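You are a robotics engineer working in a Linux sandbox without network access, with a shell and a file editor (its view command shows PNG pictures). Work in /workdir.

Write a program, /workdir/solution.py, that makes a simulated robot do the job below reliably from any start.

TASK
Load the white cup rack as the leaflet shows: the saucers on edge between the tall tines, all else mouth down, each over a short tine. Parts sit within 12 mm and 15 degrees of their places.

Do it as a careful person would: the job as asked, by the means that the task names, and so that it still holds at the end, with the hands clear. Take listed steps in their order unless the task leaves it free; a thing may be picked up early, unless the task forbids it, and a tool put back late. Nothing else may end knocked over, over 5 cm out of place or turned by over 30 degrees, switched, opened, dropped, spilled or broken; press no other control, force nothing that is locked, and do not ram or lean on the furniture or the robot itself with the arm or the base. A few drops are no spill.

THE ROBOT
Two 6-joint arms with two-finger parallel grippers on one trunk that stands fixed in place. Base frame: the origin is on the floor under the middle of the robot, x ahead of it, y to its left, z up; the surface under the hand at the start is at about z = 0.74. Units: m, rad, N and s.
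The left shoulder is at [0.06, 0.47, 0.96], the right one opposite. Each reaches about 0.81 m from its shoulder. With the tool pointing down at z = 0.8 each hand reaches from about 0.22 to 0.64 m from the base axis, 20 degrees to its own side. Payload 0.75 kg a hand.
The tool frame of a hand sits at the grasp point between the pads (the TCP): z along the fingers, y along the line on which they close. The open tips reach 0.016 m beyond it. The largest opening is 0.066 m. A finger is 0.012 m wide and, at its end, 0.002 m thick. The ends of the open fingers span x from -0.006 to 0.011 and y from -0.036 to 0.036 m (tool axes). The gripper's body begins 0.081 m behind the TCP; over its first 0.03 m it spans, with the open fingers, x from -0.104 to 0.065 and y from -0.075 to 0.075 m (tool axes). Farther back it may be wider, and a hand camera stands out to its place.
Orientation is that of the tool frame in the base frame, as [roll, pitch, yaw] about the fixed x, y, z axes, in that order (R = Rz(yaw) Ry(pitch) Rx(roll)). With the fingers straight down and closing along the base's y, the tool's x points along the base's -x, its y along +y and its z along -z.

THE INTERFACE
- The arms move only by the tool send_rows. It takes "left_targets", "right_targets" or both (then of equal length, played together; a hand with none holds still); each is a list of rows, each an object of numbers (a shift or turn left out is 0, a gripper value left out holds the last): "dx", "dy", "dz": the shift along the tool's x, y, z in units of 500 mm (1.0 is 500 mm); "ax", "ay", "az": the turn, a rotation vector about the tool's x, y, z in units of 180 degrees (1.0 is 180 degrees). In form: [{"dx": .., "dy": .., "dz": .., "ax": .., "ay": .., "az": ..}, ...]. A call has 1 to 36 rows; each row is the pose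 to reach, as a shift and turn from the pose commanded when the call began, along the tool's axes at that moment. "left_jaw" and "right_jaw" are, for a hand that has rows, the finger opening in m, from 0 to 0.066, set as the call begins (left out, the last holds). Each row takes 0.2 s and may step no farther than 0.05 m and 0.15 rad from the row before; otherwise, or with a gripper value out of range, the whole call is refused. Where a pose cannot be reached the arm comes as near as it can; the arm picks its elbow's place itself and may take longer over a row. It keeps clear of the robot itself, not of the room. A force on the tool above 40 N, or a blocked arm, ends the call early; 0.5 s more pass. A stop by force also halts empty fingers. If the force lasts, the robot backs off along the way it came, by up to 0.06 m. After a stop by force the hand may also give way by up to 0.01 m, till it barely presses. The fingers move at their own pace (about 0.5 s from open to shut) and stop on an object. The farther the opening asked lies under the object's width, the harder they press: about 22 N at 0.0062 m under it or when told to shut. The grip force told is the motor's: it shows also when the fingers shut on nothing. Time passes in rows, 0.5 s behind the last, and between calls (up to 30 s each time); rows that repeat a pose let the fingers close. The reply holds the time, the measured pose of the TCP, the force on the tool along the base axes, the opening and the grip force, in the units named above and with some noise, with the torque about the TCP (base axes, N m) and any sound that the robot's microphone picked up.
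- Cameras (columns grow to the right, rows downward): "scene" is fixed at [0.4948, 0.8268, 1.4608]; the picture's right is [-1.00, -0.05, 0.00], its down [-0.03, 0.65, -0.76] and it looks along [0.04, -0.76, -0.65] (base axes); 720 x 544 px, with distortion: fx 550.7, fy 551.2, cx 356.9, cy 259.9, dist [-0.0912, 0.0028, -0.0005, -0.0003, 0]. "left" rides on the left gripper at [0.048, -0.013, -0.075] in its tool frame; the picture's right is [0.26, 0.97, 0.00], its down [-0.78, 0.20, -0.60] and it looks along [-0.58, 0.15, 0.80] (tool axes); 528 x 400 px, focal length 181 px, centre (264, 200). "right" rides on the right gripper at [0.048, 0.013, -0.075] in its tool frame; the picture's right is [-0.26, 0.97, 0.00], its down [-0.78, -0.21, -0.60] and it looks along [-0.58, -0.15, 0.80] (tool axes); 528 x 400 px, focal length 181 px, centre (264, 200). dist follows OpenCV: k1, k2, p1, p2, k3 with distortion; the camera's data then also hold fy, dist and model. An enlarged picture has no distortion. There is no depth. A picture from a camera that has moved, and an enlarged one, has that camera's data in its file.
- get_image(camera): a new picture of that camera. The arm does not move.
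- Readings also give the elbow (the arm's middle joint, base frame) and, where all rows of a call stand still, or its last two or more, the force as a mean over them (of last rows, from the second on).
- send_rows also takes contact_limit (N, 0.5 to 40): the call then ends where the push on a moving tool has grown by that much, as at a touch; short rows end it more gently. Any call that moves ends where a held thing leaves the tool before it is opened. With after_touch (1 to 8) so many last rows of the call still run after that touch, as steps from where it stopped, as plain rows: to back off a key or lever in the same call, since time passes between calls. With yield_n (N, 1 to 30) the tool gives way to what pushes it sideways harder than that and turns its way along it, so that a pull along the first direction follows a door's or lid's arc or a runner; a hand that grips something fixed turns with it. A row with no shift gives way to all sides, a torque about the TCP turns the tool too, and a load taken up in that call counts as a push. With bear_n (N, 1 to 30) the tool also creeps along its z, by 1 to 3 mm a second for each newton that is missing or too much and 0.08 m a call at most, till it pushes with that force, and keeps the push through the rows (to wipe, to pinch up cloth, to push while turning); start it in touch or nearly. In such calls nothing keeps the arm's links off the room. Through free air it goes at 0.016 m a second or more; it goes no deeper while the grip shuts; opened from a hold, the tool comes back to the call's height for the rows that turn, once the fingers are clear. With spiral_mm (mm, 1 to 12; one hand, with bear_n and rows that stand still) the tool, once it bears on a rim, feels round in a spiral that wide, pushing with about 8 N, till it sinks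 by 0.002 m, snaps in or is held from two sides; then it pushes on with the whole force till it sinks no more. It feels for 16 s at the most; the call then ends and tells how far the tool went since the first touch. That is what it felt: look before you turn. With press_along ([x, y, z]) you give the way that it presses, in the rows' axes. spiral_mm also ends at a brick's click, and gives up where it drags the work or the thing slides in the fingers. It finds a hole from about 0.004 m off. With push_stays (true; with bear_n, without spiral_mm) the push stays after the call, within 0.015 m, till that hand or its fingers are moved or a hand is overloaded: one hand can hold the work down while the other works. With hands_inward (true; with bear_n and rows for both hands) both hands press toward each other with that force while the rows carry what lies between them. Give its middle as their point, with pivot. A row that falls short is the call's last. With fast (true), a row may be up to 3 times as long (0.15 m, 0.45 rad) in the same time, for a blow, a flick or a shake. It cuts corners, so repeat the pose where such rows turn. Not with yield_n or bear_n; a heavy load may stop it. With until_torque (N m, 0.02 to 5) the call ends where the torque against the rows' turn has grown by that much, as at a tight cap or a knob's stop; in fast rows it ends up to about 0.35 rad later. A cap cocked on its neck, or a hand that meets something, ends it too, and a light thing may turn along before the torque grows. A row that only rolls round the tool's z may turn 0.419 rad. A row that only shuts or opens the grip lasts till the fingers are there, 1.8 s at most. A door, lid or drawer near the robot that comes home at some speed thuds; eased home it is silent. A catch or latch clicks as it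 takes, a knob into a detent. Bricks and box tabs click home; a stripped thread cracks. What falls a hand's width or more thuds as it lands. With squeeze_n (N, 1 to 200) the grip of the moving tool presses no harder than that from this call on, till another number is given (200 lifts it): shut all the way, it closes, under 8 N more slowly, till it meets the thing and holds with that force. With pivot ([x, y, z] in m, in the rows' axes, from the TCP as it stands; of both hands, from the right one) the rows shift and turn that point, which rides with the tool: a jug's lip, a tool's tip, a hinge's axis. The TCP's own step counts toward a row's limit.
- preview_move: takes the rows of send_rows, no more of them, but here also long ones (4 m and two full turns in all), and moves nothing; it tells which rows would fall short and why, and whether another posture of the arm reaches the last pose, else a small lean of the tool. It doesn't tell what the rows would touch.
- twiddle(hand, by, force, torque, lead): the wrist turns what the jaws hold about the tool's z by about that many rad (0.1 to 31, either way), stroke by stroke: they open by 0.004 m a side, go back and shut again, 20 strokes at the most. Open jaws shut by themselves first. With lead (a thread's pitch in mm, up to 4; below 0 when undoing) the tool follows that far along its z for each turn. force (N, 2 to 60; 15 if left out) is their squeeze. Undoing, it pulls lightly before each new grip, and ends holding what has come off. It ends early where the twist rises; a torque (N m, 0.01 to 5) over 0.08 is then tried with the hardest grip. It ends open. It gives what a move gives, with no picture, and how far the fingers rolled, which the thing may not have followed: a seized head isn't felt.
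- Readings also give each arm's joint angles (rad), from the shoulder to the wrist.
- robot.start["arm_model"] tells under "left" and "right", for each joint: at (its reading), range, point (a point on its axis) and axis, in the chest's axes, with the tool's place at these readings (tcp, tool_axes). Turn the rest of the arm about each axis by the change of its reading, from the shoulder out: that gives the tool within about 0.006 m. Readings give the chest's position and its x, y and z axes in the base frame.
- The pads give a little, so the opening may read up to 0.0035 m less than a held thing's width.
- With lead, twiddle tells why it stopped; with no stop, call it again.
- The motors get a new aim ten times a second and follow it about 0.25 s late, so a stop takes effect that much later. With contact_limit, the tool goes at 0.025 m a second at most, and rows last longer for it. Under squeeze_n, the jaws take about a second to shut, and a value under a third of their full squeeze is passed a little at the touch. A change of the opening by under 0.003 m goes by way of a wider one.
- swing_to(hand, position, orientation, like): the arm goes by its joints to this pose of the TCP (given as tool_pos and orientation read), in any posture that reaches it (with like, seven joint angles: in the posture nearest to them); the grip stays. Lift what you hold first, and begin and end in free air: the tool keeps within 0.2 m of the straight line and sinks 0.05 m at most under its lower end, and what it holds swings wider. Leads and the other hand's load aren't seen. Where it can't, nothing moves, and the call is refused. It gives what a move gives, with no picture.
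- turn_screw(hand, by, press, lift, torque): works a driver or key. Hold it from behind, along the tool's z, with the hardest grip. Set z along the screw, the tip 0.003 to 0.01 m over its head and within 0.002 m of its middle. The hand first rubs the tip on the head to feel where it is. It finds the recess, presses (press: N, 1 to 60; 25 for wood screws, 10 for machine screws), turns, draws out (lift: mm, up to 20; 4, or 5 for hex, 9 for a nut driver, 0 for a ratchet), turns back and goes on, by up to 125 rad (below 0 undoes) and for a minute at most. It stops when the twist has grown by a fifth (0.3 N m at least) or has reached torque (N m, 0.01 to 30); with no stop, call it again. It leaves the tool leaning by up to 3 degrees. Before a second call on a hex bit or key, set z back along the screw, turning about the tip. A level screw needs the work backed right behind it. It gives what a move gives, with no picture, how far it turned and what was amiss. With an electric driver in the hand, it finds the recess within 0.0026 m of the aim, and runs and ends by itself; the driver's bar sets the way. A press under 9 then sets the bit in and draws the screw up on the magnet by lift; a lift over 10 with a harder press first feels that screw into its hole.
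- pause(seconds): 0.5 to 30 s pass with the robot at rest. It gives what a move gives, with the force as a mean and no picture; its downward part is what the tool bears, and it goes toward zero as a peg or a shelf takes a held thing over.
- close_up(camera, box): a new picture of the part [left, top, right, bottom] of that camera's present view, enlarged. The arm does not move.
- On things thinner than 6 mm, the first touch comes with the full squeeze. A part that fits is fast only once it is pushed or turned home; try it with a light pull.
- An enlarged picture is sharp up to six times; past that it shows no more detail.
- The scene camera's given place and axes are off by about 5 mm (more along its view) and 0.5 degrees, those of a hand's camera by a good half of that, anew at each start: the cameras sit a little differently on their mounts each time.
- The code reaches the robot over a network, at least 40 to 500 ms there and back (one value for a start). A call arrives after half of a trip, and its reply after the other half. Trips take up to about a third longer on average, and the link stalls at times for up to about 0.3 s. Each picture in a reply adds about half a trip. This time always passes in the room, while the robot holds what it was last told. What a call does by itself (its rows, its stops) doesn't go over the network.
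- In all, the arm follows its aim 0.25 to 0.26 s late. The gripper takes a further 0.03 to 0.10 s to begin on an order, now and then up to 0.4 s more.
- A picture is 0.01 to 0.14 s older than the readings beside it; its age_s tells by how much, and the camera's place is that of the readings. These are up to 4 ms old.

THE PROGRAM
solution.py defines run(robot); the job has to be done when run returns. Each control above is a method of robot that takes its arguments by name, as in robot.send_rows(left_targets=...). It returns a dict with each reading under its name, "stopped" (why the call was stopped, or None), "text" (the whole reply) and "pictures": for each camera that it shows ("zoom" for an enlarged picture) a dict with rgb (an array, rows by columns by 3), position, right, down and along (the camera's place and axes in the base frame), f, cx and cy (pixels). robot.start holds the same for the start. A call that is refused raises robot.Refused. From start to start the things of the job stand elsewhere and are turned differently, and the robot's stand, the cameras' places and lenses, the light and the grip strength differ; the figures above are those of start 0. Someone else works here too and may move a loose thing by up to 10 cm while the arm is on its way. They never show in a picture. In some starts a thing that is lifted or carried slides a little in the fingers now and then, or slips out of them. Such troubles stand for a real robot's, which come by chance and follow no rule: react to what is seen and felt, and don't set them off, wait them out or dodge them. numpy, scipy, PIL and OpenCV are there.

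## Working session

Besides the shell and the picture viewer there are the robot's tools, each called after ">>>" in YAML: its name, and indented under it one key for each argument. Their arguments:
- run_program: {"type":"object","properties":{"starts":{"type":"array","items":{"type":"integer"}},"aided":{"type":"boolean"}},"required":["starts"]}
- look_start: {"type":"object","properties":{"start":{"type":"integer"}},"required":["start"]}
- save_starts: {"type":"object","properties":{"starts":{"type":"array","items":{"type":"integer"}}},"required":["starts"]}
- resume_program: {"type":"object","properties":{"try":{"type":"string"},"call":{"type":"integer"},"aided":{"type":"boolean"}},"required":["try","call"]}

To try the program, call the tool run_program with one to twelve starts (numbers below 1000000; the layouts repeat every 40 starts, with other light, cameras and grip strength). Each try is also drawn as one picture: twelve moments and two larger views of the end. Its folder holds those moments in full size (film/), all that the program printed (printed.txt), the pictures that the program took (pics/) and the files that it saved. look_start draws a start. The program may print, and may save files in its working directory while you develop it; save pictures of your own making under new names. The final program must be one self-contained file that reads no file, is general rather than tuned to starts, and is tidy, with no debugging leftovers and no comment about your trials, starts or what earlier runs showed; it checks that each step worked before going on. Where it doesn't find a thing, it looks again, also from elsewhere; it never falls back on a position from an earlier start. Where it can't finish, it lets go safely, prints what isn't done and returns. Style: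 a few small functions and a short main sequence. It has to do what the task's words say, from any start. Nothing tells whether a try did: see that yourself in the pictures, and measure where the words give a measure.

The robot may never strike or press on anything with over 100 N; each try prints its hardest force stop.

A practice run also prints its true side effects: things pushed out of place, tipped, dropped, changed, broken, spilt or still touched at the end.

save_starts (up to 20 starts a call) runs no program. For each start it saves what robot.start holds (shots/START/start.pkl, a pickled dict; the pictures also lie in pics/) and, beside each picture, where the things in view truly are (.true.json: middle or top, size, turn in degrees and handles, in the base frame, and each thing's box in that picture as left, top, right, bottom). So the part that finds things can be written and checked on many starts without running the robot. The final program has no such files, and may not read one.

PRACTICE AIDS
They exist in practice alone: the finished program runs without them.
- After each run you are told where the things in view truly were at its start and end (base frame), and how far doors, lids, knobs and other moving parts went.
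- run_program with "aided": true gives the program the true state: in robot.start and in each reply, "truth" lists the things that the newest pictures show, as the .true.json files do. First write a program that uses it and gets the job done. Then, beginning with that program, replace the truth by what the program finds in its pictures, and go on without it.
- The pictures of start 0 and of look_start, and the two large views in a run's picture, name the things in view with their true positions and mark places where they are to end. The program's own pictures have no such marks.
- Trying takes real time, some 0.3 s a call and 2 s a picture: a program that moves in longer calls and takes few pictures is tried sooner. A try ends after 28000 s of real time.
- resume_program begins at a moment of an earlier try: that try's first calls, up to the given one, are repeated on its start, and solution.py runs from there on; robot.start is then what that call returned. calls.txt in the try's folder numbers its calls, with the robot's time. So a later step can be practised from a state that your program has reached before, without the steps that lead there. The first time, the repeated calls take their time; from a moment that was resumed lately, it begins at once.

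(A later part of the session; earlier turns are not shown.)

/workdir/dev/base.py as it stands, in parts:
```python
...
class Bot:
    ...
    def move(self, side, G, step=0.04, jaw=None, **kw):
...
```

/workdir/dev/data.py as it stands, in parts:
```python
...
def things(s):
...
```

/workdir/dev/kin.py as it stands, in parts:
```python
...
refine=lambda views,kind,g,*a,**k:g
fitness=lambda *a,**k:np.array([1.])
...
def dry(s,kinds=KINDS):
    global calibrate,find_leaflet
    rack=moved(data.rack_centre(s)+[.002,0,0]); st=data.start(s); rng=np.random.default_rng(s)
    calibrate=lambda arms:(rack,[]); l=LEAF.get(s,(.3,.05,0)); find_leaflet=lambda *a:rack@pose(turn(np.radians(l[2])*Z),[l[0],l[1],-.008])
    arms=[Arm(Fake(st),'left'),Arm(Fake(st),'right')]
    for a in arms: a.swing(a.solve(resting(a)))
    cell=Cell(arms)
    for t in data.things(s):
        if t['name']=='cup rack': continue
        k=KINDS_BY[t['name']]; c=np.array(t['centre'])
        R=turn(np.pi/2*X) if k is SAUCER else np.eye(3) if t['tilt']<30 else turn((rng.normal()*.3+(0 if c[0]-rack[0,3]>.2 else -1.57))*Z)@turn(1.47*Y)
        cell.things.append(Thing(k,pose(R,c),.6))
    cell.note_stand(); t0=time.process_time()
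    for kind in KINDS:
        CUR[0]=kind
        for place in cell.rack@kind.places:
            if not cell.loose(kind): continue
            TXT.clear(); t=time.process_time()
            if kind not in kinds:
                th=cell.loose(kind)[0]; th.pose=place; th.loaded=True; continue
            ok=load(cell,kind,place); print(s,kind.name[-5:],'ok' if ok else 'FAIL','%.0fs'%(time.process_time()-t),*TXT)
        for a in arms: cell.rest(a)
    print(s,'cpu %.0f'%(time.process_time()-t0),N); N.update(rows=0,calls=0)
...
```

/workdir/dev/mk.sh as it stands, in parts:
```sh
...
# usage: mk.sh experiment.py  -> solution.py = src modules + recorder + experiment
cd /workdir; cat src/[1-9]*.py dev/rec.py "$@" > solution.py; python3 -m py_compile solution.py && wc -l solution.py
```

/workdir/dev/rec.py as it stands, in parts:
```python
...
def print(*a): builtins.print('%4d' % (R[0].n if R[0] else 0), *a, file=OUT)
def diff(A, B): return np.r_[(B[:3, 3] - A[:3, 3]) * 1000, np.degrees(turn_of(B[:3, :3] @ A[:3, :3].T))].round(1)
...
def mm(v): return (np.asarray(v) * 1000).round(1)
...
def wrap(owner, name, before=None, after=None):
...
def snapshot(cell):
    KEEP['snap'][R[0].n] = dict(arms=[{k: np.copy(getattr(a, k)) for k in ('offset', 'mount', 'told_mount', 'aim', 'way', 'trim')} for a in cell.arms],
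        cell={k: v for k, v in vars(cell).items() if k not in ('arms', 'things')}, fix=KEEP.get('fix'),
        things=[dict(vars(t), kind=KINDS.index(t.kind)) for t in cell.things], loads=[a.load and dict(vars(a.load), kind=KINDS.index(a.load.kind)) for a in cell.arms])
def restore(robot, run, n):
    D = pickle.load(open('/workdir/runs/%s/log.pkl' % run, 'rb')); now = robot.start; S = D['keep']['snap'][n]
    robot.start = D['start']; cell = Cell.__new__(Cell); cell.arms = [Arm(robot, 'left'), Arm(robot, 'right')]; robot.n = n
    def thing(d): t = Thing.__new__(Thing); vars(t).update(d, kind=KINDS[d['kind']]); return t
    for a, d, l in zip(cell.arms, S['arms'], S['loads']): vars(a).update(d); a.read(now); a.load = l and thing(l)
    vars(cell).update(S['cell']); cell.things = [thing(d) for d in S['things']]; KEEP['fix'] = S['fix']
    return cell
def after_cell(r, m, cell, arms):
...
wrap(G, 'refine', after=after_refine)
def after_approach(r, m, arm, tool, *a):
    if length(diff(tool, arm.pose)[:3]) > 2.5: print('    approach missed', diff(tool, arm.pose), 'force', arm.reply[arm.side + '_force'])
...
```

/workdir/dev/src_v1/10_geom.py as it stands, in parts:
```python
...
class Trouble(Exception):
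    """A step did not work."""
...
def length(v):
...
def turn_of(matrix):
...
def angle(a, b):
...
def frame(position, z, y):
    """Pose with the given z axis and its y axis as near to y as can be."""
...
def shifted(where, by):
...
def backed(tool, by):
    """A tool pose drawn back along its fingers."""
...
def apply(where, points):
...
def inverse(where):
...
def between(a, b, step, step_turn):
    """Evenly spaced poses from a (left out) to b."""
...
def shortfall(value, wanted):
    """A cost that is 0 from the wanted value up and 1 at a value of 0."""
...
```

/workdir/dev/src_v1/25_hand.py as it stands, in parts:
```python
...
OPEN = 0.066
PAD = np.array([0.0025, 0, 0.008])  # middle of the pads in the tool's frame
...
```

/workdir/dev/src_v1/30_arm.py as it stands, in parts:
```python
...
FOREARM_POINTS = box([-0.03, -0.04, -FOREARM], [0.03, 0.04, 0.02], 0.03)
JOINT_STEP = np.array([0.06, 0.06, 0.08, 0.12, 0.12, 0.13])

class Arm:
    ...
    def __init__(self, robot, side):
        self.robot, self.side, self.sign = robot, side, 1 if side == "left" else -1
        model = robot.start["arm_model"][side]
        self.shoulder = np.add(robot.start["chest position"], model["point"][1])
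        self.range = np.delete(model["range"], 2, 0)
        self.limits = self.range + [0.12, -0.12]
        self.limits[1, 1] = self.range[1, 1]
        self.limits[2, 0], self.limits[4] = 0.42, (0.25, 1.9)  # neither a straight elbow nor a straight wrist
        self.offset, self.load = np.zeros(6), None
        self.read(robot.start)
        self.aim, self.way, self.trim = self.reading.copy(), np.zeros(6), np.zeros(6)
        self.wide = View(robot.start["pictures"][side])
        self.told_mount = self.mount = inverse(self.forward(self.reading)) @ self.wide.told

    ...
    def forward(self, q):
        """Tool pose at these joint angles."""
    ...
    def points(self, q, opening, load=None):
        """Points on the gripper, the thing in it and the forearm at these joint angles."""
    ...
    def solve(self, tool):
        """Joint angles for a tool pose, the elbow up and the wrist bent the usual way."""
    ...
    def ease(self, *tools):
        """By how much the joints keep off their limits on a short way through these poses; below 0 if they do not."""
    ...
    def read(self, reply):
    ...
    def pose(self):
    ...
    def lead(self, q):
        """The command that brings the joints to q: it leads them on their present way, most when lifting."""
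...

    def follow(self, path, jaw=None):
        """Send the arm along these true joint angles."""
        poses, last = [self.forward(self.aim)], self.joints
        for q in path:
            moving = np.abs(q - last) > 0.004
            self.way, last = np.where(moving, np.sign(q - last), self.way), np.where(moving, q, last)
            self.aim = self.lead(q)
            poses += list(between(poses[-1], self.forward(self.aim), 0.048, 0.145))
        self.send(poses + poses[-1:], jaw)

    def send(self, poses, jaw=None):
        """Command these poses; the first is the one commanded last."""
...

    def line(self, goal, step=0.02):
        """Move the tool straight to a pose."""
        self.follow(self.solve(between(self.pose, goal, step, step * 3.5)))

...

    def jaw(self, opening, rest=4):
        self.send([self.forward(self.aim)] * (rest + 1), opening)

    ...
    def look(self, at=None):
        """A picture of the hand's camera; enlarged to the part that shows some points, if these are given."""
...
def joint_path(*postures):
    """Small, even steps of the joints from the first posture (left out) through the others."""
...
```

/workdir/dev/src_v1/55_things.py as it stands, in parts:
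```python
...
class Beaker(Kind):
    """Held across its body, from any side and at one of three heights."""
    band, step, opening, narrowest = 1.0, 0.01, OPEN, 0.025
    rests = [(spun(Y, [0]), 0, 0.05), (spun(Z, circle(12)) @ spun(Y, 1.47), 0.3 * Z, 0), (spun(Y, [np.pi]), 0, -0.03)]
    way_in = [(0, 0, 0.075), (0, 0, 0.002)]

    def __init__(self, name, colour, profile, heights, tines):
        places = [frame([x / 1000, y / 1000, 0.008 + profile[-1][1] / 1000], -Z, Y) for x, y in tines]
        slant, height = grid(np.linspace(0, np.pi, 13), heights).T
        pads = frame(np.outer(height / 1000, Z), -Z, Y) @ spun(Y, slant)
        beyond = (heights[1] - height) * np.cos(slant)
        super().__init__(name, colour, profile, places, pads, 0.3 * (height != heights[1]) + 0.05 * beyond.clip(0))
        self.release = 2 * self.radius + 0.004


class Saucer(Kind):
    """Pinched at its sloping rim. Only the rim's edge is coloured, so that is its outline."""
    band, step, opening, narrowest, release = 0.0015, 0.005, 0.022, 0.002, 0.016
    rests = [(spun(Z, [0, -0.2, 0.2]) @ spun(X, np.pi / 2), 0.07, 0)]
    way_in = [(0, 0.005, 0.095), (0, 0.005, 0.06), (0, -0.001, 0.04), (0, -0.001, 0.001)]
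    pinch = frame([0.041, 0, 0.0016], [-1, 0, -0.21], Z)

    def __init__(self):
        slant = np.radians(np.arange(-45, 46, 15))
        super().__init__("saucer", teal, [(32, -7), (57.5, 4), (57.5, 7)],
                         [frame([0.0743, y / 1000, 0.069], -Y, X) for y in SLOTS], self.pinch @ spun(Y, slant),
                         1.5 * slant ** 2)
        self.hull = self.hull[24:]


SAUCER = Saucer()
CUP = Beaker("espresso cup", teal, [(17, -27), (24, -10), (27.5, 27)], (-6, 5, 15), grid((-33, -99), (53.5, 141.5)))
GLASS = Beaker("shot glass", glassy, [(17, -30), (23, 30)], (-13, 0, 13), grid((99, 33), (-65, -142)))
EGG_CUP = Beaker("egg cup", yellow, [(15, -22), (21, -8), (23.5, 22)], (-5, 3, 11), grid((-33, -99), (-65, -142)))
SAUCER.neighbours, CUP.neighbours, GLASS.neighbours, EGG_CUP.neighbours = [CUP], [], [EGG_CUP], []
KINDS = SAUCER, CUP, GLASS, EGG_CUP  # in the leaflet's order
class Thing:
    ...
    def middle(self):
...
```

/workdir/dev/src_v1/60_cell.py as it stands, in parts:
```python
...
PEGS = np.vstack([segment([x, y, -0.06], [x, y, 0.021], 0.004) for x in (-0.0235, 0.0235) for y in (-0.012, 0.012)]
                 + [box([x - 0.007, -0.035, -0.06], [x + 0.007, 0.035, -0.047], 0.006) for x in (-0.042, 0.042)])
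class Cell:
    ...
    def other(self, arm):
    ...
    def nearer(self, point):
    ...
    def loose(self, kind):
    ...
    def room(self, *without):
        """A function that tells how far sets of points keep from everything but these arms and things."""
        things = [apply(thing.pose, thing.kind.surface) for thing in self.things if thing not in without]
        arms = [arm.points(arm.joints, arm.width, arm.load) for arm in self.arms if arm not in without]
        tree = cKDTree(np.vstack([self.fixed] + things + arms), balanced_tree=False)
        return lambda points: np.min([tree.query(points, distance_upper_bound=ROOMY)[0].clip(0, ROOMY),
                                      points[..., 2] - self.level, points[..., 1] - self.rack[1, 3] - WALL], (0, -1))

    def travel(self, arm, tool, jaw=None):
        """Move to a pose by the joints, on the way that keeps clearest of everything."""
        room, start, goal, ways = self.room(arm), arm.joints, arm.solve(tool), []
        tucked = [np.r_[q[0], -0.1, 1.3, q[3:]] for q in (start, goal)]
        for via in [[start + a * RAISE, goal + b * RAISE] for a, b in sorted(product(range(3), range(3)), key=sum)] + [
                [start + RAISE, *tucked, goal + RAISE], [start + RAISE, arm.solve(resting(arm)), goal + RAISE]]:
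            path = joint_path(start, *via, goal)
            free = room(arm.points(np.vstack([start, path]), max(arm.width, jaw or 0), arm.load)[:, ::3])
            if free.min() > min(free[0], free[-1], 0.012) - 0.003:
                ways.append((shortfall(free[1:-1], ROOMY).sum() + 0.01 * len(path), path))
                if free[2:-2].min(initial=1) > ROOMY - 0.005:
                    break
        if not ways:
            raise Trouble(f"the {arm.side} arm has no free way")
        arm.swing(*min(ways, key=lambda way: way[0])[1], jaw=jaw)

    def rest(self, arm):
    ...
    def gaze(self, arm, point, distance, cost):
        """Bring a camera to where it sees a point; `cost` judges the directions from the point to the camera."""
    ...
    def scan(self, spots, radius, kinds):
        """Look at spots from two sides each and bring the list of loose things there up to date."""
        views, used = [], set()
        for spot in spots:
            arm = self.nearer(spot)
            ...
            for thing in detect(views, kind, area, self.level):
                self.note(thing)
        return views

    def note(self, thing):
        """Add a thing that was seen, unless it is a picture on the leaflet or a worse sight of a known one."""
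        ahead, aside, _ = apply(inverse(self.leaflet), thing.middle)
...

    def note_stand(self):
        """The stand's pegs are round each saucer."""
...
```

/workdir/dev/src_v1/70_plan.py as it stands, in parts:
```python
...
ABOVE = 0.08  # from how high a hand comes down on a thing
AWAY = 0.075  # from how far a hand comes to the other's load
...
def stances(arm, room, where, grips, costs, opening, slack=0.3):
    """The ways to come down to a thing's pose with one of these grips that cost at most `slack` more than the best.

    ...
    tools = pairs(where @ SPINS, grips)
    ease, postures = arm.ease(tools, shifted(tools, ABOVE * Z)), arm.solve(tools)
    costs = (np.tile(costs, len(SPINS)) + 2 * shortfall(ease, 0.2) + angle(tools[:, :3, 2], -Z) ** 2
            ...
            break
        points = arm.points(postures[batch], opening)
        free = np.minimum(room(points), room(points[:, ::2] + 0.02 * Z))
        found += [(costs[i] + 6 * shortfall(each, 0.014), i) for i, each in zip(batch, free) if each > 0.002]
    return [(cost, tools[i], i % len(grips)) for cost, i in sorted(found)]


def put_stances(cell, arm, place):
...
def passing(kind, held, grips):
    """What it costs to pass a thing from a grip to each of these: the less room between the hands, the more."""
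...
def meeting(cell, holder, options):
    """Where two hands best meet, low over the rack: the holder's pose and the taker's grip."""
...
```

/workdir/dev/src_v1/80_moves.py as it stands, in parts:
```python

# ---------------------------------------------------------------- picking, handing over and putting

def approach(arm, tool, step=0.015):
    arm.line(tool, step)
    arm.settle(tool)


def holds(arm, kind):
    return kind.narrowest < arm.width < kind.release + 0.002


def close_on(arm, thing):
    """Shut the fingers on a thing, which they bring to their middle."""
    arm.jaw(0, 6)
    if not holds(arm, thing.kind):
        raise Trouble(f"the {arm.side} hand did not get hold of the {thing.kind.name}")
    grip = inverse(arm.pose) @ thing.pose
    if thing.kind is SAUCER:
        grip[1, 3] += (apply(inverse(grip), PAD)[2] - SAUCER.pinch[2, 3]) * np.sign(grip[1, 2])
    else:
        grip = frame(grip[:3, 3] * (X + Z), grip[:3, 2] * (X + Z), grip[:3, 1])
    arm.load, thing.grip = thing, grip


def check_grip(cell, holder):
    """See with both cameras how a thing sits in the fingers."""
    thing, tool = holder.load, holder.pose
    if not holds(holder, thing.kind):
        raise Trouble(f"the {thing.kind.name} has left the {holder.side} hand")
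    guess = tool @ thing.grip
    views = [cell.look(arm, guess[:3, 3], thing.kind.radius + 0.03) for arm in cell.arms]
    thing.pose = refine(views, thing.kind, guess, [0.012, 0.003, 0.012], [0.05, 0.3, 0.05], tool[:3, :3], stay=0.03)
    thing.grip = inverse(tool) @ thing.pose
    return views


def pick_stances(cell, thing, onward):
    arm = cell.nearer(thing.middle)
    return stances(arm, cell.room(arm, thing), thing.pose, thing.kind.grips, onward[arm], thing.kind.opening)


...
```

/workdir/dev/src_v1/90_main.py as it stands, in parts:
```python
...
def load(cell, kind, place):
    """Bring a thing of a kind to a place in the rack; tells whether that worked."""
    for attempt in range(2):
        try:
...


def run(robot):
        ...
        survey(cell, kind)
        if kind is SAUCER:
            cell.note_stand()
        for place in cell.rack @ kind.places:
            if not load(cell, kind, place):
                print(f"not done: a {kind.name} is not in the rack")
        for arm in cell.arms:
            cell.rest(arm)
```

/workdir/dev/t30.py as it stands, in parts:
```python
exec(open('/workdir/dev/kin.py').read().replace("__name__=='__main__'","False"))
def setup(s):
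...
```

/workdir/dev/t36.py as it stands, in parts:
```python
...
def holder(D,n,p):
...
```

```bash
cd /workdir; python3 - <<'EOF'
p='src/55_things.py'; s=open(p).read()
s=s.replace('''[(17, -27), (24, -10), (27.5, 27)], (-6, 5, 15), grid''','''[(21, -27), (25.5, 0), (27.5, 27)], (-10, 2, 14), grid''')
s=s.replace('''[(15, -22), (21, -8), (23.5, 22)], (-5, 3, 11), grid''','''[(18.4, -22), (23.4, 22)], (-8, 1, 10), grid''')
s=s.replace('[(17, -30), (23, 30)]','[(16.8, -30), (23, 30)]')
s=s.replace('way_in = [(0, 0.005, 0.095), (0, 0.005, 0.06), (0, -0.001, 0.04), (0, -0.001, 0.001)]',
 'way_in = [(0, 0.006, 0.09), (0, 0.006, 0.058), (0, 0, 0.035), (0, 0, 0.001)]')
s=s.replace('way_in = [(0, 0, 0.075), (0, 0, 0.002)]','way_in = [(0, 0, 0.075), (0, 0, 0.03), (0, 0, 0.002)]')
open(p,'w').write(s)

p='src/30_arm.py'; s=open(p).read()
a=s.index('    def line(self'); b=s.index('    def jaw(self')
s=s[:a]+'''    def line(self, *goals):
        """Move the tool straight from pose to pose."""
        legs = [between(start, goal, 0.015, 0.06) for start, goal in zip((self.pose, *goals), goals)]
        self.follow(self.solve(np.vstack(legs)))

    def swing(self, *postures, jaw=None):
        """Move joint by joint through these postures."""
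        self.trim = np.zeros(6)
        self.follow(joint_path(self.joints, *postures), jaw)

    def miss(self, goal):
        return length(goal[:3, 3] - self.pose[:3, 3])

    def settle(self, goal, within=0.002):
        """Correct what is left of a move. The shoulder sticks too much for that, so the other joints make up for it."""
        def misses(change):
            tool = self.forward(self.joints + NIMBLE * change)
            return np.r_[tool[:3, 3] - goal[:3, 3], 0.05 * turn_of(tool[:3, :3] @ goal[:3, :3].T), 0.02 * change]

        for _ in range(3):
            before, shoulder = self.miss(goal), self.aim[1]
            if before < within:
                break
            self.trim += 0.7 * NIMBLE * (self.wish - self.joints).clip(-0.03, 0.03)
            self.follow([self.joints + NIMBLE * least_squares(misses, np.zeros(6), max_nfev=5).x], shoulder=shoulder)
            if self.miss(goal) > max(0.8 * before, BLOCKED):
                break

'''+s[b:]
s=s.replace('''    def follow(self, path, jaw=None):
        """Send the arm along these true joint angles."""
        poses, last = [self.forward(self.aim)], self.joints
        for q in path:
            moving = np.abs(q - last) > 0.004
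            self.way, last = np.where(moving, np.sign(q - last), self.way), np.where(moving, q, last)
            self.aim = self.lead(q)
            poses += list(between(poses[-1], self.forward(self.aim), 0.048, 0.145))
        self.send(poses + poses[-1:], jaw)
''','''    def follow(self, path, jaw=None, shoulder=None):
        """Send the arm along these true joint angles; `shoulder` is a command for that joint to keep."""
        poses, last = [self.forward(self.aim)], self.joints
        for q in path:
            moving = np.abs(q - last) > 0.004
            self.way, last = np.where(moving, np.sign(q - last), self.way), np.where(moving, q, last)
            self.wish, self.aim = q, self.lead(q)
            self.aim[1] = self.aim[1] if shoulder is None else shoulder
            poses += list(between(poses[-1], self.forward(self.aim), 0.048, 0.145))
        self.send(poses + poses[-1:], jaw)
''')
s=s.replace('''JOINT_STEP =''','''NIMBLE = np.array([1, 0, 1, 1, 1, 1])
BLOCKED = 0.007  # an arm that stays farther from its goal has met something
JOINT_STEP =''')
s=s.replace('''self.aim, self.way, self.trim = self.reading.copy(), np.zeros(6), np.zeros(6)
        self.wide''','''self.wish, self.aim, self.way, self.trim = self.joints, self.reading.copy(), np.zeros(6), np.zeros(6)
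        self.wide''')
open(p,'w').write(s)

p='src/60_cell.py'; s=open(p).read()
s=s.replace('''        things = [apply(thing.pose, thing.kind.surface) for thing in self.things if thing not in without]
''','''        things = [apply(thing.pose, thing.kind.surface) for thing in self.things if thing not in without]
        things += [thing.middle + PEGS for thing in self.loose(SAUCER)]
''')
a=s.index('    def note_stand')
s=s[:a]+'''    def take_away(self, thing):
        """A thing has been lifted; the stand's pegs stay where a saucer was."""
        self.things.remove(thing)
        if thing.kind is SAUCER:
            self.fixed = np.vstack([self.fixed, thing.middle + PEGS])
'''
s=s.replace('''                self.note(thing)
        return views''','''                self.note(thing)
            extra = sum(thing.kind is kind for thing in self.things) - len(kind.places)
            for thing in sorted(self.loose(kind), key=lambda thing: thing.seen)[:max(extra, 0)]:
                self.things.remove(thing)
        return views''')
open(p,'w').write(s)

p='src/70_plan.py'; s=open(p).read()
s=s.replace('arm.ease(tools, shifted(tools, ABOVE * Z)), arm.solve(tools)','arm.ease(tools, shifted(tools, ABOVE * Z), backed(tools, AWAY)), arm.solve(tools)')
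s=s.replace('''        free = np.minimum(room(points), room(points[:, ::2] + 0.02 * Z))
        found += [(costs[i] + 6 * shortfall(each, 0.014), i) for i, each in zip(batch, free) if each > 0.002]''',
'''        free = np.min([room(points), room(points[:, ::2] + 0.02 * Z),
                       room(points[:, 1::2] - 0.025 * tools[batch, None, :3, 2])], 0)
        found += [(costs[i] + 12 * shortfall(each, 0.013), i) for i, each in zip(batch, free) if each > 0.003]''')
open(p,'w').write(s)

open('src/80_moves.py','w').write('''
# ---------------------------------------------------------------- picking, handing over and putting

def approach(arm, *tools):
    arm.line(*tools)
    arm.settle(tools[-1])
    if arm.miss(tools[-1]) > BLOCKED:
        raise Trouble(f"something is in the {arm.side} hand's way")


def short_of(thing, grip):
    """The tool's pose on its way to a grip when the fingertips are a centimetre short of the thing."""
    return backed(thing.pose @ grip, 0.026 - apply(inverse(grip), thing.kind.hull)[:, 2].min())


def holds(arm, kind):
    return kind.narrowest < arm.width < kind.release


def close_on(arm, thing):
    """Shut the fingers on a thing, which they bring to their middle."""
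    arm.jaw(0, 6)
    if not holds(arm, thing.kind):
        raise Trouble(f"the {arm.side} hand did not get hold of the {thing.kind.name}")
    grip = inverse(arm.pose) @ thing.pose
    if thing.kind is SAUCER:
        grip[1, 3] += (apply(inverse(grip), PAD)[2] - SAUCER.pinch[2, 3]) * np.sign(grip[1, 2])
    else:
        grip = frame(grip[:3, 3] * (X + Z), grip[:3, 2] * (X + Z), grip[:3, 1])
    arm.load, thing.grip = thing, grip


def check_grip(cell, holder):
    """See with both cameras how a thing sits in the fingers."""
    thing, tool = holder.load, holder.pose
    if not holds(holder, thing.kind):
        raise Trouble(f"the {thing.kind.name} has left the {holder.side} hand")
    guess = tool @ thing.grip
    views = [cell.look(arm, guess[:3, 3], thing.kind.radius + 0.03) for arm in cell.arms]
    thing.pose = refine(views, thing.kind, guess, [0.012, 0.003, 0.012], [0.05, 0.3, 0.05], tool[:3, :3], 0.03,
                        (0.25, 0.6, 1.2))
    thing.grip = inverse(tool) @ thing.pose
    return views


def pick_stances(cell, thing, onward):
    arm = cell.nearer(thing.middle)
    return stances(arm, cell.room(arm, thing), thing.pose, thing.kind.grips, onward[arm], thing.kind.opening)


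def pick(cell, thing, onward):
    """Look closely at a thing and lift it."""
    kind, arm = thing.kind, cell.nearer(thing.middle)
    views = cell.scan(thing.middle[None], 0.1, [kind, *kind.neighbours])
    thing = min(cell.loose(kind), key=lambda each: length(each.middle - thing.middle) - 0.1 * each.seen, default=None)
    if thing is None or fitness(views, kind, thing.pose) < 0.42:
        raise Trouble(f"the {kind.name} is not where it was")
    ways = pick_stances(cell, thing, onward)
    if not ways:
        thing.seen -= 0.2
        raise Trouble(f"the {kind.name} cannot be reached")
    grip = inverse(thing.pose) @ ways[0][1]
    cell.travel(arm, backed(short_of(thing, grip), 0.035), kind.opening)
    for _ in range(3):
        approach(arm, short_of(thing, grip))
        view, before = cell.look(arm, thing.middle, kind.radius + 0.035), thing.middle
        thing.pose = refine(views * (kind is SAUCER) + [view], kind, thing.pose, [0.006, 0.006, 0], 0.1 * Z, stay=0.03)
        if fitness([view], kind, thing.pose, unseen=0.5) < 0.35:
            raise Trouble(f"the {kind.name} has been moved")
        if length(thing.middle - before) < 0.003:
            break
    approach(arm, thing.pose @ grip)
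    close_on(arm, thing)
    cell.take_away(thing)
    arm.line(shifted(arm.pose, (ABOVE + 0.015 * (kind is SAUCER)) * Z))
    return arm


def hand_over(cell, holder, options):
    """Let the other hand take the thing with one of these grips."""
    thing, taker = holder.load, cell.other(holder)
    tool, grip = meeting(cell, holder, options)
    cell.rest(taker)
    cell.travel(holder, tool)
    thing.pose = holder.pose @ thing.grip
    cell.travel(taker, backed(short_of(thing, grip), 0.025), thing.kind.opening)
    check_grip(cell, holder)
    take = thing.pose @ grip
    if taker.ease(take, backed(take, AWAY)) < 0 or passing(thing.kind, inverse(thing.grip), grip[None]) > 99:
        raise Trouble(f"the {thing.kind.name} has slid in the fingers")
    approach(taker, short_of(thing, grip))
    approach(taker, take)
    way_out, holder.load = short_of(thing, inverse(thing.grip)), thing
    close_on(taker, thing)
    holder.load = None
    holder.jaw(thing.kind.opening)
    holder.line(backed(way_out, 0.02))
    cell.rest(holder)
    return taker


def put(cell, arm, place):
    """Lower the thing in a hand to a place, let go and see whether it is there."""
    thing, kind, watcher = arm.load, arm.load.kind, cell.other(arm)
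    cell.travel(arm, shifted(put_stances(cell, arm, place)[0][1], np.add(kind.way_in[0], 0.01 * Z)))
    fingers = arm.pose[:3, 2]
    cell.gaze(watcher, apply(arm.pose, thing.grip[:3, 3]) - 0.03 * Z, 0.25,
              lambda way: 4 * np.abs(angle(way, Z) - 1.2) + 4 * (angle(way, fingers) - 2).clip(0))
    check_grip(cell, arm)
    tools = [tool for _, tool, _ in put_stances(cell, arm, place)]
    turns = [length(turn_of(tool[:3, :3] @ arm.pose[:3, :3].T)) for tool in tools]
    if min(turns, default=1) > 0.5:
        raise Trouble(f"the {kind.name} has slid in the fingers")
    tool = tools[np.argmin(turns)]
    for shift in kind.way_in:
        approach(arm, shifted(tool, shift))
    arm.load, thing.pose = None, place
    cell.things.append(thing)
    arm.jaw(min(arm.width + 0.013, OPEN))
    arm.line(backed(tool, 0.025), shifted(backed(tool, 0.025), 0.055 * Z))
    views = [cell.look(each, thing.middle, kind.radius + 0.04) for each in cell.arms]
    thing.pose = refine(views, kind, place, [0.012, 0.012, 0.005], 0.15, stay=0.05, sizes=(0.25, 1))
    thing.loaded = (length(thing.middle - place[:3, 3]) < 0.009 and angle(thing.pose[:3, 2], place[:3, 2]) < 0.2
                    and fitness(views, kind, thing.pose, unseen=0.5) > 0.25)
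    cell.rest(watcher)
    if not thing.loaded:
        raise Trouble(f"the {kind.name} is not at its place")
''')
p='src/90_main.py'; s=open(p).read()
s=s.replace('''        if kind is SAUCER:
            cell.note_stand()
''','').replace('range(2)','range(3)')
s=s.replace('''                print(f"not done: a {kind.name} is not in the rack")
''','''                print(f"not done: a {kind.name} is not in the rack")
                if any(arm.load for arm in cell.arms):
                    return
''')
open(p,'w').write(s)
p='dev/kin.py'; s=open(p).read()
s=s.replace('cell.note_stand(); ','')
open(p,'w').write(s)
p='dev/rec.py'; s=open(p).read()
s=s.replace("('offset', 'mount', 'told_mount', 'aim', 'way', 'trim')","('offset', 'mount', 'told_mount', 'aim', 'way', 'trim', 'wish')")
a=s.index('def after_approach')
s=s[:a]+'''def after_settle(r, first, arm, tool, *a):
    KEEP.setdefault('settle', []).append((R[0].n - first[0], first[1], diff(tool, arm.pose), arm.joints, arm.way))
    if length(diff(tool, arm.pose)[:3]) > 4: print('    approach missed', first[1][:3], diff(tool, arm.pose), 'force', arm.reply[arm.side + '_force'])
wrap(Arm, 'settle', lambda arm, tool, *a: (R[0].n, diff(tool, arm.pose)), after_settle)
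KNOWN = []; CELL = [None]
def watch(out):
    cell = CELL[0]
    for t in out.get('truth') or []:
        p = np.array(t['centre'])
        if any(n == t['name'] and length(p - q) < 0.004 for n, q in KNOWN): continue
        if cell and any(a.load and length(a.pose[:3, 3] - p) < 0.08 or length(np.array(out.get(a.side + '_tool_pos', [9, 9, 9])) - p) < 0.08 and a.load for a in cell.arms): continue
        KNOWN.append((t['name'], p))
        if cell and 'fix' in KEEP:
            q = apply(KEEP['fix'], p)
            if min(length(apply(cell.rack, k.places[:, :3, 3]) - q).min() for k in KINDS) > 0.008:
                print('   MOVED', t['name'], mm(apply(inverse(cell.rack), q)).round(), 'tilt', t['tilt'], 'tools at', [int(1000 * length(a.pose[:3, 3] - q)) for a in cell.arms])
wrap(Arm, 'read', after=lambda r, m, arm, reply: watch(reply))
wrap(G, 'survey', lambda cell, *a: CELL.__setitem__(0, cell))
'''
s=s.replace("KEEP['fix'] = S['fix']\n","KEEP['fix'] = S['fix']; CELL[0] = cell; KEEP.update(rack=cell.rack, cal=D['keep']['cal'])\n")
open(p,'w').write(s)
EOF
cd dev; export OMP_NUM_THREADS=1 OPENBLAS_NUM_THREADS=1; (timeout 550 python3 kin.py 0 2 > /tmp/k0.txt 2>&1 &  timeout 550 python3 -m cProfile -o /tmp/prof kin.py 24 > /tmp/k24.txt 2>&1; wait); cat /tmp/k0.txt /tmp/k24.txt; python3 -c "
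import pstats; pstats.Stats('/tmp/prof').sort_stats('cumtime').print_stats(22)" | tail -28 | cut -c1-130
```

```text
/workdir/src/30_arm.py:48: RuntimeWarning: invalid value encountered in arccos
  lower = slope + np.arccos(np.minimum(1, (FOREARM ** 2 + far ** 2 - UPPER_ARM ** 2) / (2 * FOREARM * far)))
0 aucer ok 2s l30@18 (c2.3 f11) put(c1.6 f10 t61)
0 aucer ok 1s l30@18 (c1.4 f11) put(c0.8 f14 t46)
0 aucer ok 1s l15@19 (c0.7 f13) put(c0.4 f15 t32)
0 aucer ok 1s l15@19 (c0.7 f19) put(c0.4 f15 t32)
0 o cup ok 8s l0/2@0 (c3.4 f13) [0.0] r135/-9@66 put(c1.1 f16 t45)
0 o cup ok 4s l0/2@0 (c5.0 f24) [0.2] r90/1@44 [0.2] l165/-10@79 put(c0.2 f12 t15)
0 o cup ok 3s l0/2@0 (c4.6 f14) [0.2] r89/2@69 [0.0] l180/-9@20 put(c0.1 f18 t0)
0 o cup ok 3s l0/1@0 (c6.1 f23) [1.8] r90/-10@46 [0.3] l180/-10@90 put(c2.1 f7 t0)
0 glass ok 6s r0/12@0 (c7.6 f29) [1.2] l90/12@44 [0.2] r134/-13@104 put(c1.2 f15 t45)
0 glass ok 3s r0/12@0 (c7.3 f35) [1.2] l90/13@44 [0.2] r149/-12@44 put(c1.1 f11 t30)
0 glass ok 2s r30/0@30 (c3.8 f12) [0.0] l135/-12@62 put(c1.2 f11 t45)
the shot glass cannot be reached
the shot glass cannot be reached
the shot glass cannot be reached
0 glass FAIL 3s
0 g cup ok 6s r0/1@0 (c2.3 f18) [0.0] l149/1@64 put(c0.3 f13 t30)
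0 g cup ok 3s r0/10@0 (c5.4 f26) [0.0] l134/-8@66 put(c5.2 f5 t45)
0 g cup ok 4s r0/1@0 (c2.5 f18) [0.0] l165/-7@77 put(c0.3 f15 t14)
0 g cup ok 4s r0/9@0 (c8.2 f26) [0.4] l90/0@44 [0.4] r180/-7@69 put(c2.8 f6 t0)
0 cpu 54 {'rows': 4997, 'calls': 418}
2 aucer ok 2s l0@19 (c2.7 f12) [0.0] r15@55 put(c0.4 f17 t32)
2 aucer ok 1s l0@19 (c3.0 f12) [0.0] r15@55 put(c0.7 f15 t32)
2 aucer ok 1s l15@32 (c3.8 f14) [0.0] r30@53 put(c0.9 f14 t46)
2 aucer ok 1s l30@32 (c2.6 f19) put(c1.8 f10 t61)
2 o cup ok 5s l0/1@0 (c2.1 f15) [0.0] r165/1@74 put(c0.1 f13 t15)
2 o cup ok 5s l0/1@0 (c3.0 f16) [0.0] r149/-9@79 put(c0.6 f10 t30)
2 o cup ok 6s l0/2@0 (c2.1 f23) [0.0] r180/2@90 put(c0.1 f17 t0)
2 o cup ok 5s l0/1@0 (c3.8 f23) [0.0] r165/-9@96 put(c1.5 f8 t15)
2 glass ok 6s r0/13@0 (c6.5 f35) [1.2] l89/12@72 [0.1] r149/-13@61 put(c0.3 f20 t30)
2 glass ok 6s r0/13@0 (c6.1 f29) [2.8] l90/0@46 [1.1] r165/-12@24 put(c0.1 f12 t15)
2 glass ok 6s r0/13@0 (c6.0 f35) [0.8] l89/-12@46 [1.6] r180/-13@90 put(c1.1 f12 t0)
2 glass ok 3s r119/-13@35 (c12.2 f3) put(c3.9 f7 t60)
2 g cup ok 8s r0/10@0 (c5.4 f23) [0.4] l90/0@44 [0.4] r180/-8@89 put(c0.0 f17 t0)
2 g cup ok 7s r0/10@0 (c6.3 f16) [0.4] l89/0@44 [0.4] r180/-8@89 put(c0.9 f9 t0)
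2 g cup ok 7s r0/10@0 (c5.4 f27) [1.9] l90/-8@46 [1.4] r180/-8@89 put(c0.0 f17 t0)
2 g cup ok 7s r0/9@0 (c6.7 f27) [3.2] l89/0@46 [2.6] r165/-7@24 put(c0.5 f10 t15)
2 cpu 78 {'rows': 5373, 'calls': 443}
24 aucer ok 2s l0@19 (c5.7 f12) [0.0] r30@73 put(c3.1 f10 t61)
24 aucer ok 1s l45@31 (c5.2 f12) put(c3.9 f10 t75)
24 aucer ok 1s l30@32 (c2.4 f12) put(c1.6 f10 t61)
24 aucer ok 1s l30@32 (c1.5 f19) put(c0.8 f14 t46)
24 o cup ok 8s l0/1@0 (c3.2 f15) [0.0] r135/-10@66 put(c0.9 f13 t45)
24 o cup ok 5s l0/1@0 (c5.0 f13) [1.8] r89/-9@24 [0.3] l180/-9@69 put(c1.3 f10 t0)
24 o cup ok 2s l0/1@0 (c4.3 f23) [0.0] r149/-10@79 put(c2.0 f9 t30)
24 o cup ok 3s l0/1@0 (c6.1 f23) [1.8] r89/-10@24 [0.3] l180/-10@69 put(c2.1 f7 t0)
24 glass ok 6s r0/13@0 (c8.3 f12) [1.2] l90/13@45 [0.1] r119/-12@93 put(c2.1 f17 t60)
24 glass ok 2s r14/12@14 (c11.8 f34) [2.4] l104/12@35 [1.0] r135/-12@75 put(c3.9 f6 t45)
24 glass ok 4s r59/-13@59 (c8.8 f11) [2.1] l180/-12@50 [0.2] r89/0@45 [0.1] l0/12@69 [0.0] r135/0@69 put(c0.7 f19 t45)
24 g cup ok 6s r0/0@0 (c4.4 f17) [0.0] l135/-7@64 put(c2.1 f9 t45)
24 g cup ok 3s r0/9@0 (c5.8 f27) [1.9] l89/-8@24 [1.4] r180/-7@69 put(c0.4 f14 t0)
24 g cup ok 3s r0/10@0 (c5.6 f27) [1.9] l90/-8@24 [1.4] r180/-7@69 put(c0.2 f19 t0)
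24 g cup ok 3s r0/10@0 (c8.2 f25) [0.4] l89/0@44 [0.4] r180/-7@69 put(c2.8 f6 t0)
24 cpu 50 {'rows': 5461, 'calls': 437}
   Ordered by: cumulative time
   List reduced from 2613 to 22 due to restriction <22>

   ncalls  tottime  percall  cumtime  percall filename:lineno(function)
    524/1    0.014    0.000   52.263   52.263 {built-in method builtins.exec}
        1    0.000    0.000   52.263   52.263 kin.py:1(<module>)
        1    0.001    0.001   51.074   51.074 kin.py:32(dry)
       15    0.001    0.000   50.884    3.392 /workdir/src/90_main.py:36(load)
  398/338    0.006    0.000   43.934    0.130 kin.py:20(h)
      183   20.794    0.114   23.349    0.128 /workdir/src/70_plan.py:34(passing)
       15    0.002    0.000   21.028    1.402 /workdir/src/70_plan.py:50(route)
     1437   16.394    0.011   16.769    0.012 /workdir/src/60_cell.py:36(<lambda>)
      148    0.192    0.001   15.526    0.105 /workdir/src/70_plan.py:11(stances)
        4    0.002    0.001   12.601    3.150 /workdir/src/70_plan.py:42(passings)
       37    0.002    0.000   11.428    0.309 /workdir/src/70_plan.py:61(next_grips)
       22    0.010    0.000    6.596    0.300 /workdir/src/80_moves.py:79(hand_over)
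       51    0.002    0.000    6.250    0.123 /workdir/src/80_moves.py:46(pick_stances)
      186    0.032    0.000    5.803    0.031 /workdir/src/60_cell.py:39(travel)
11085/10940    0.008    0.000    4.668    0.000 {built-in method builtins.min}
       15    0.000    0.000    4.661    0.311 /workdir/src/90_main.py:28(easiest)
       36    0.000    0.000    4.660    0.129 /workdir/src/90_main.py:30(cost)
       22    0.041    0.002    3.821    0.174 /workdir/src/70_plan.py:73(meeting)
       15    0.003    0.000    3.721    0.248 /workdir/src/80_moves.py:102(put)
     1613    1.082    0.001    3.597    0.002 /workdir/src/30_arm.py:43(solve)
       15    0.002    0.000    3.447    0.230 /workdir/src/80_moves.py:51(pick)
      259    0.150    0.001    3.182    0.012 /workdir/src/30_arm.py:54(ease)
```

```bash
cd /workdir; ls; ls src dev runs; wc -l src/*.py
```

```text
__pycache__
dev
layouts.txt
pics
runs
shots
solution.py
src
start0
dev:
P.pkl
base.py
data.py
e1.py
e2.py
e3.py
e4.py
e5.py
e6.py
e7.py
e8.py
e9.py
full.py
kin.py
lib.py
mk.sh
mont.py
poses.pkl
poses2.pkl
poses3.pkl
rackfit.py
rec.py
src_v1
t1.py
t10.py
t11.py
t12.py
t13.py
t14.py
t15.py
t16.py
t17.py
t18.py
t19.py
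t2.py
t20.py
t21.py
t22.py
t23.py
t24.py
t25.py
t26.py
t27.py
t28.py
t3.py
t30.py
t31.py
t32.py
t33.py
t34.py
t35.py
t36.py
t37.py
t38.py
t4.py
t5.py
t6.py
t7.py
t8.py
t9.py

runs:
002_start1
004_start0
005_start0
006_start0
007_start0
007_start1
008_start3
009_start0
009_start1
010_start1
011_start1
012_start0
012_start13
012_start2
012_start21
012_start24
012_start26
012_start27
012_start31
012_start32
012_start38
012_start5
012_start9
013_start1
013_start11
014_start1
014_start11

src:
10_geom.py
20_view.py
25_hand.py
30_arm.py
40_rack.py
50_calib.py
55_things.py
58_fit.py
60_cell.py
70_plan.py
80_moves.py
90_main.py
  125 src/10_geom.py
   51 src/20_view.py
   28 src/25_hand.py
  157 src/30_arm.py
  103 src/40_rack.py
   95 src/50_calib.py
   98 src/55_things.py
  107 src/58_fit.py
  111 src/60_cell.py
   92 src/70_plan.py
  127 src/80_moves.py
   70 src/90_main.py
 1164 total
```

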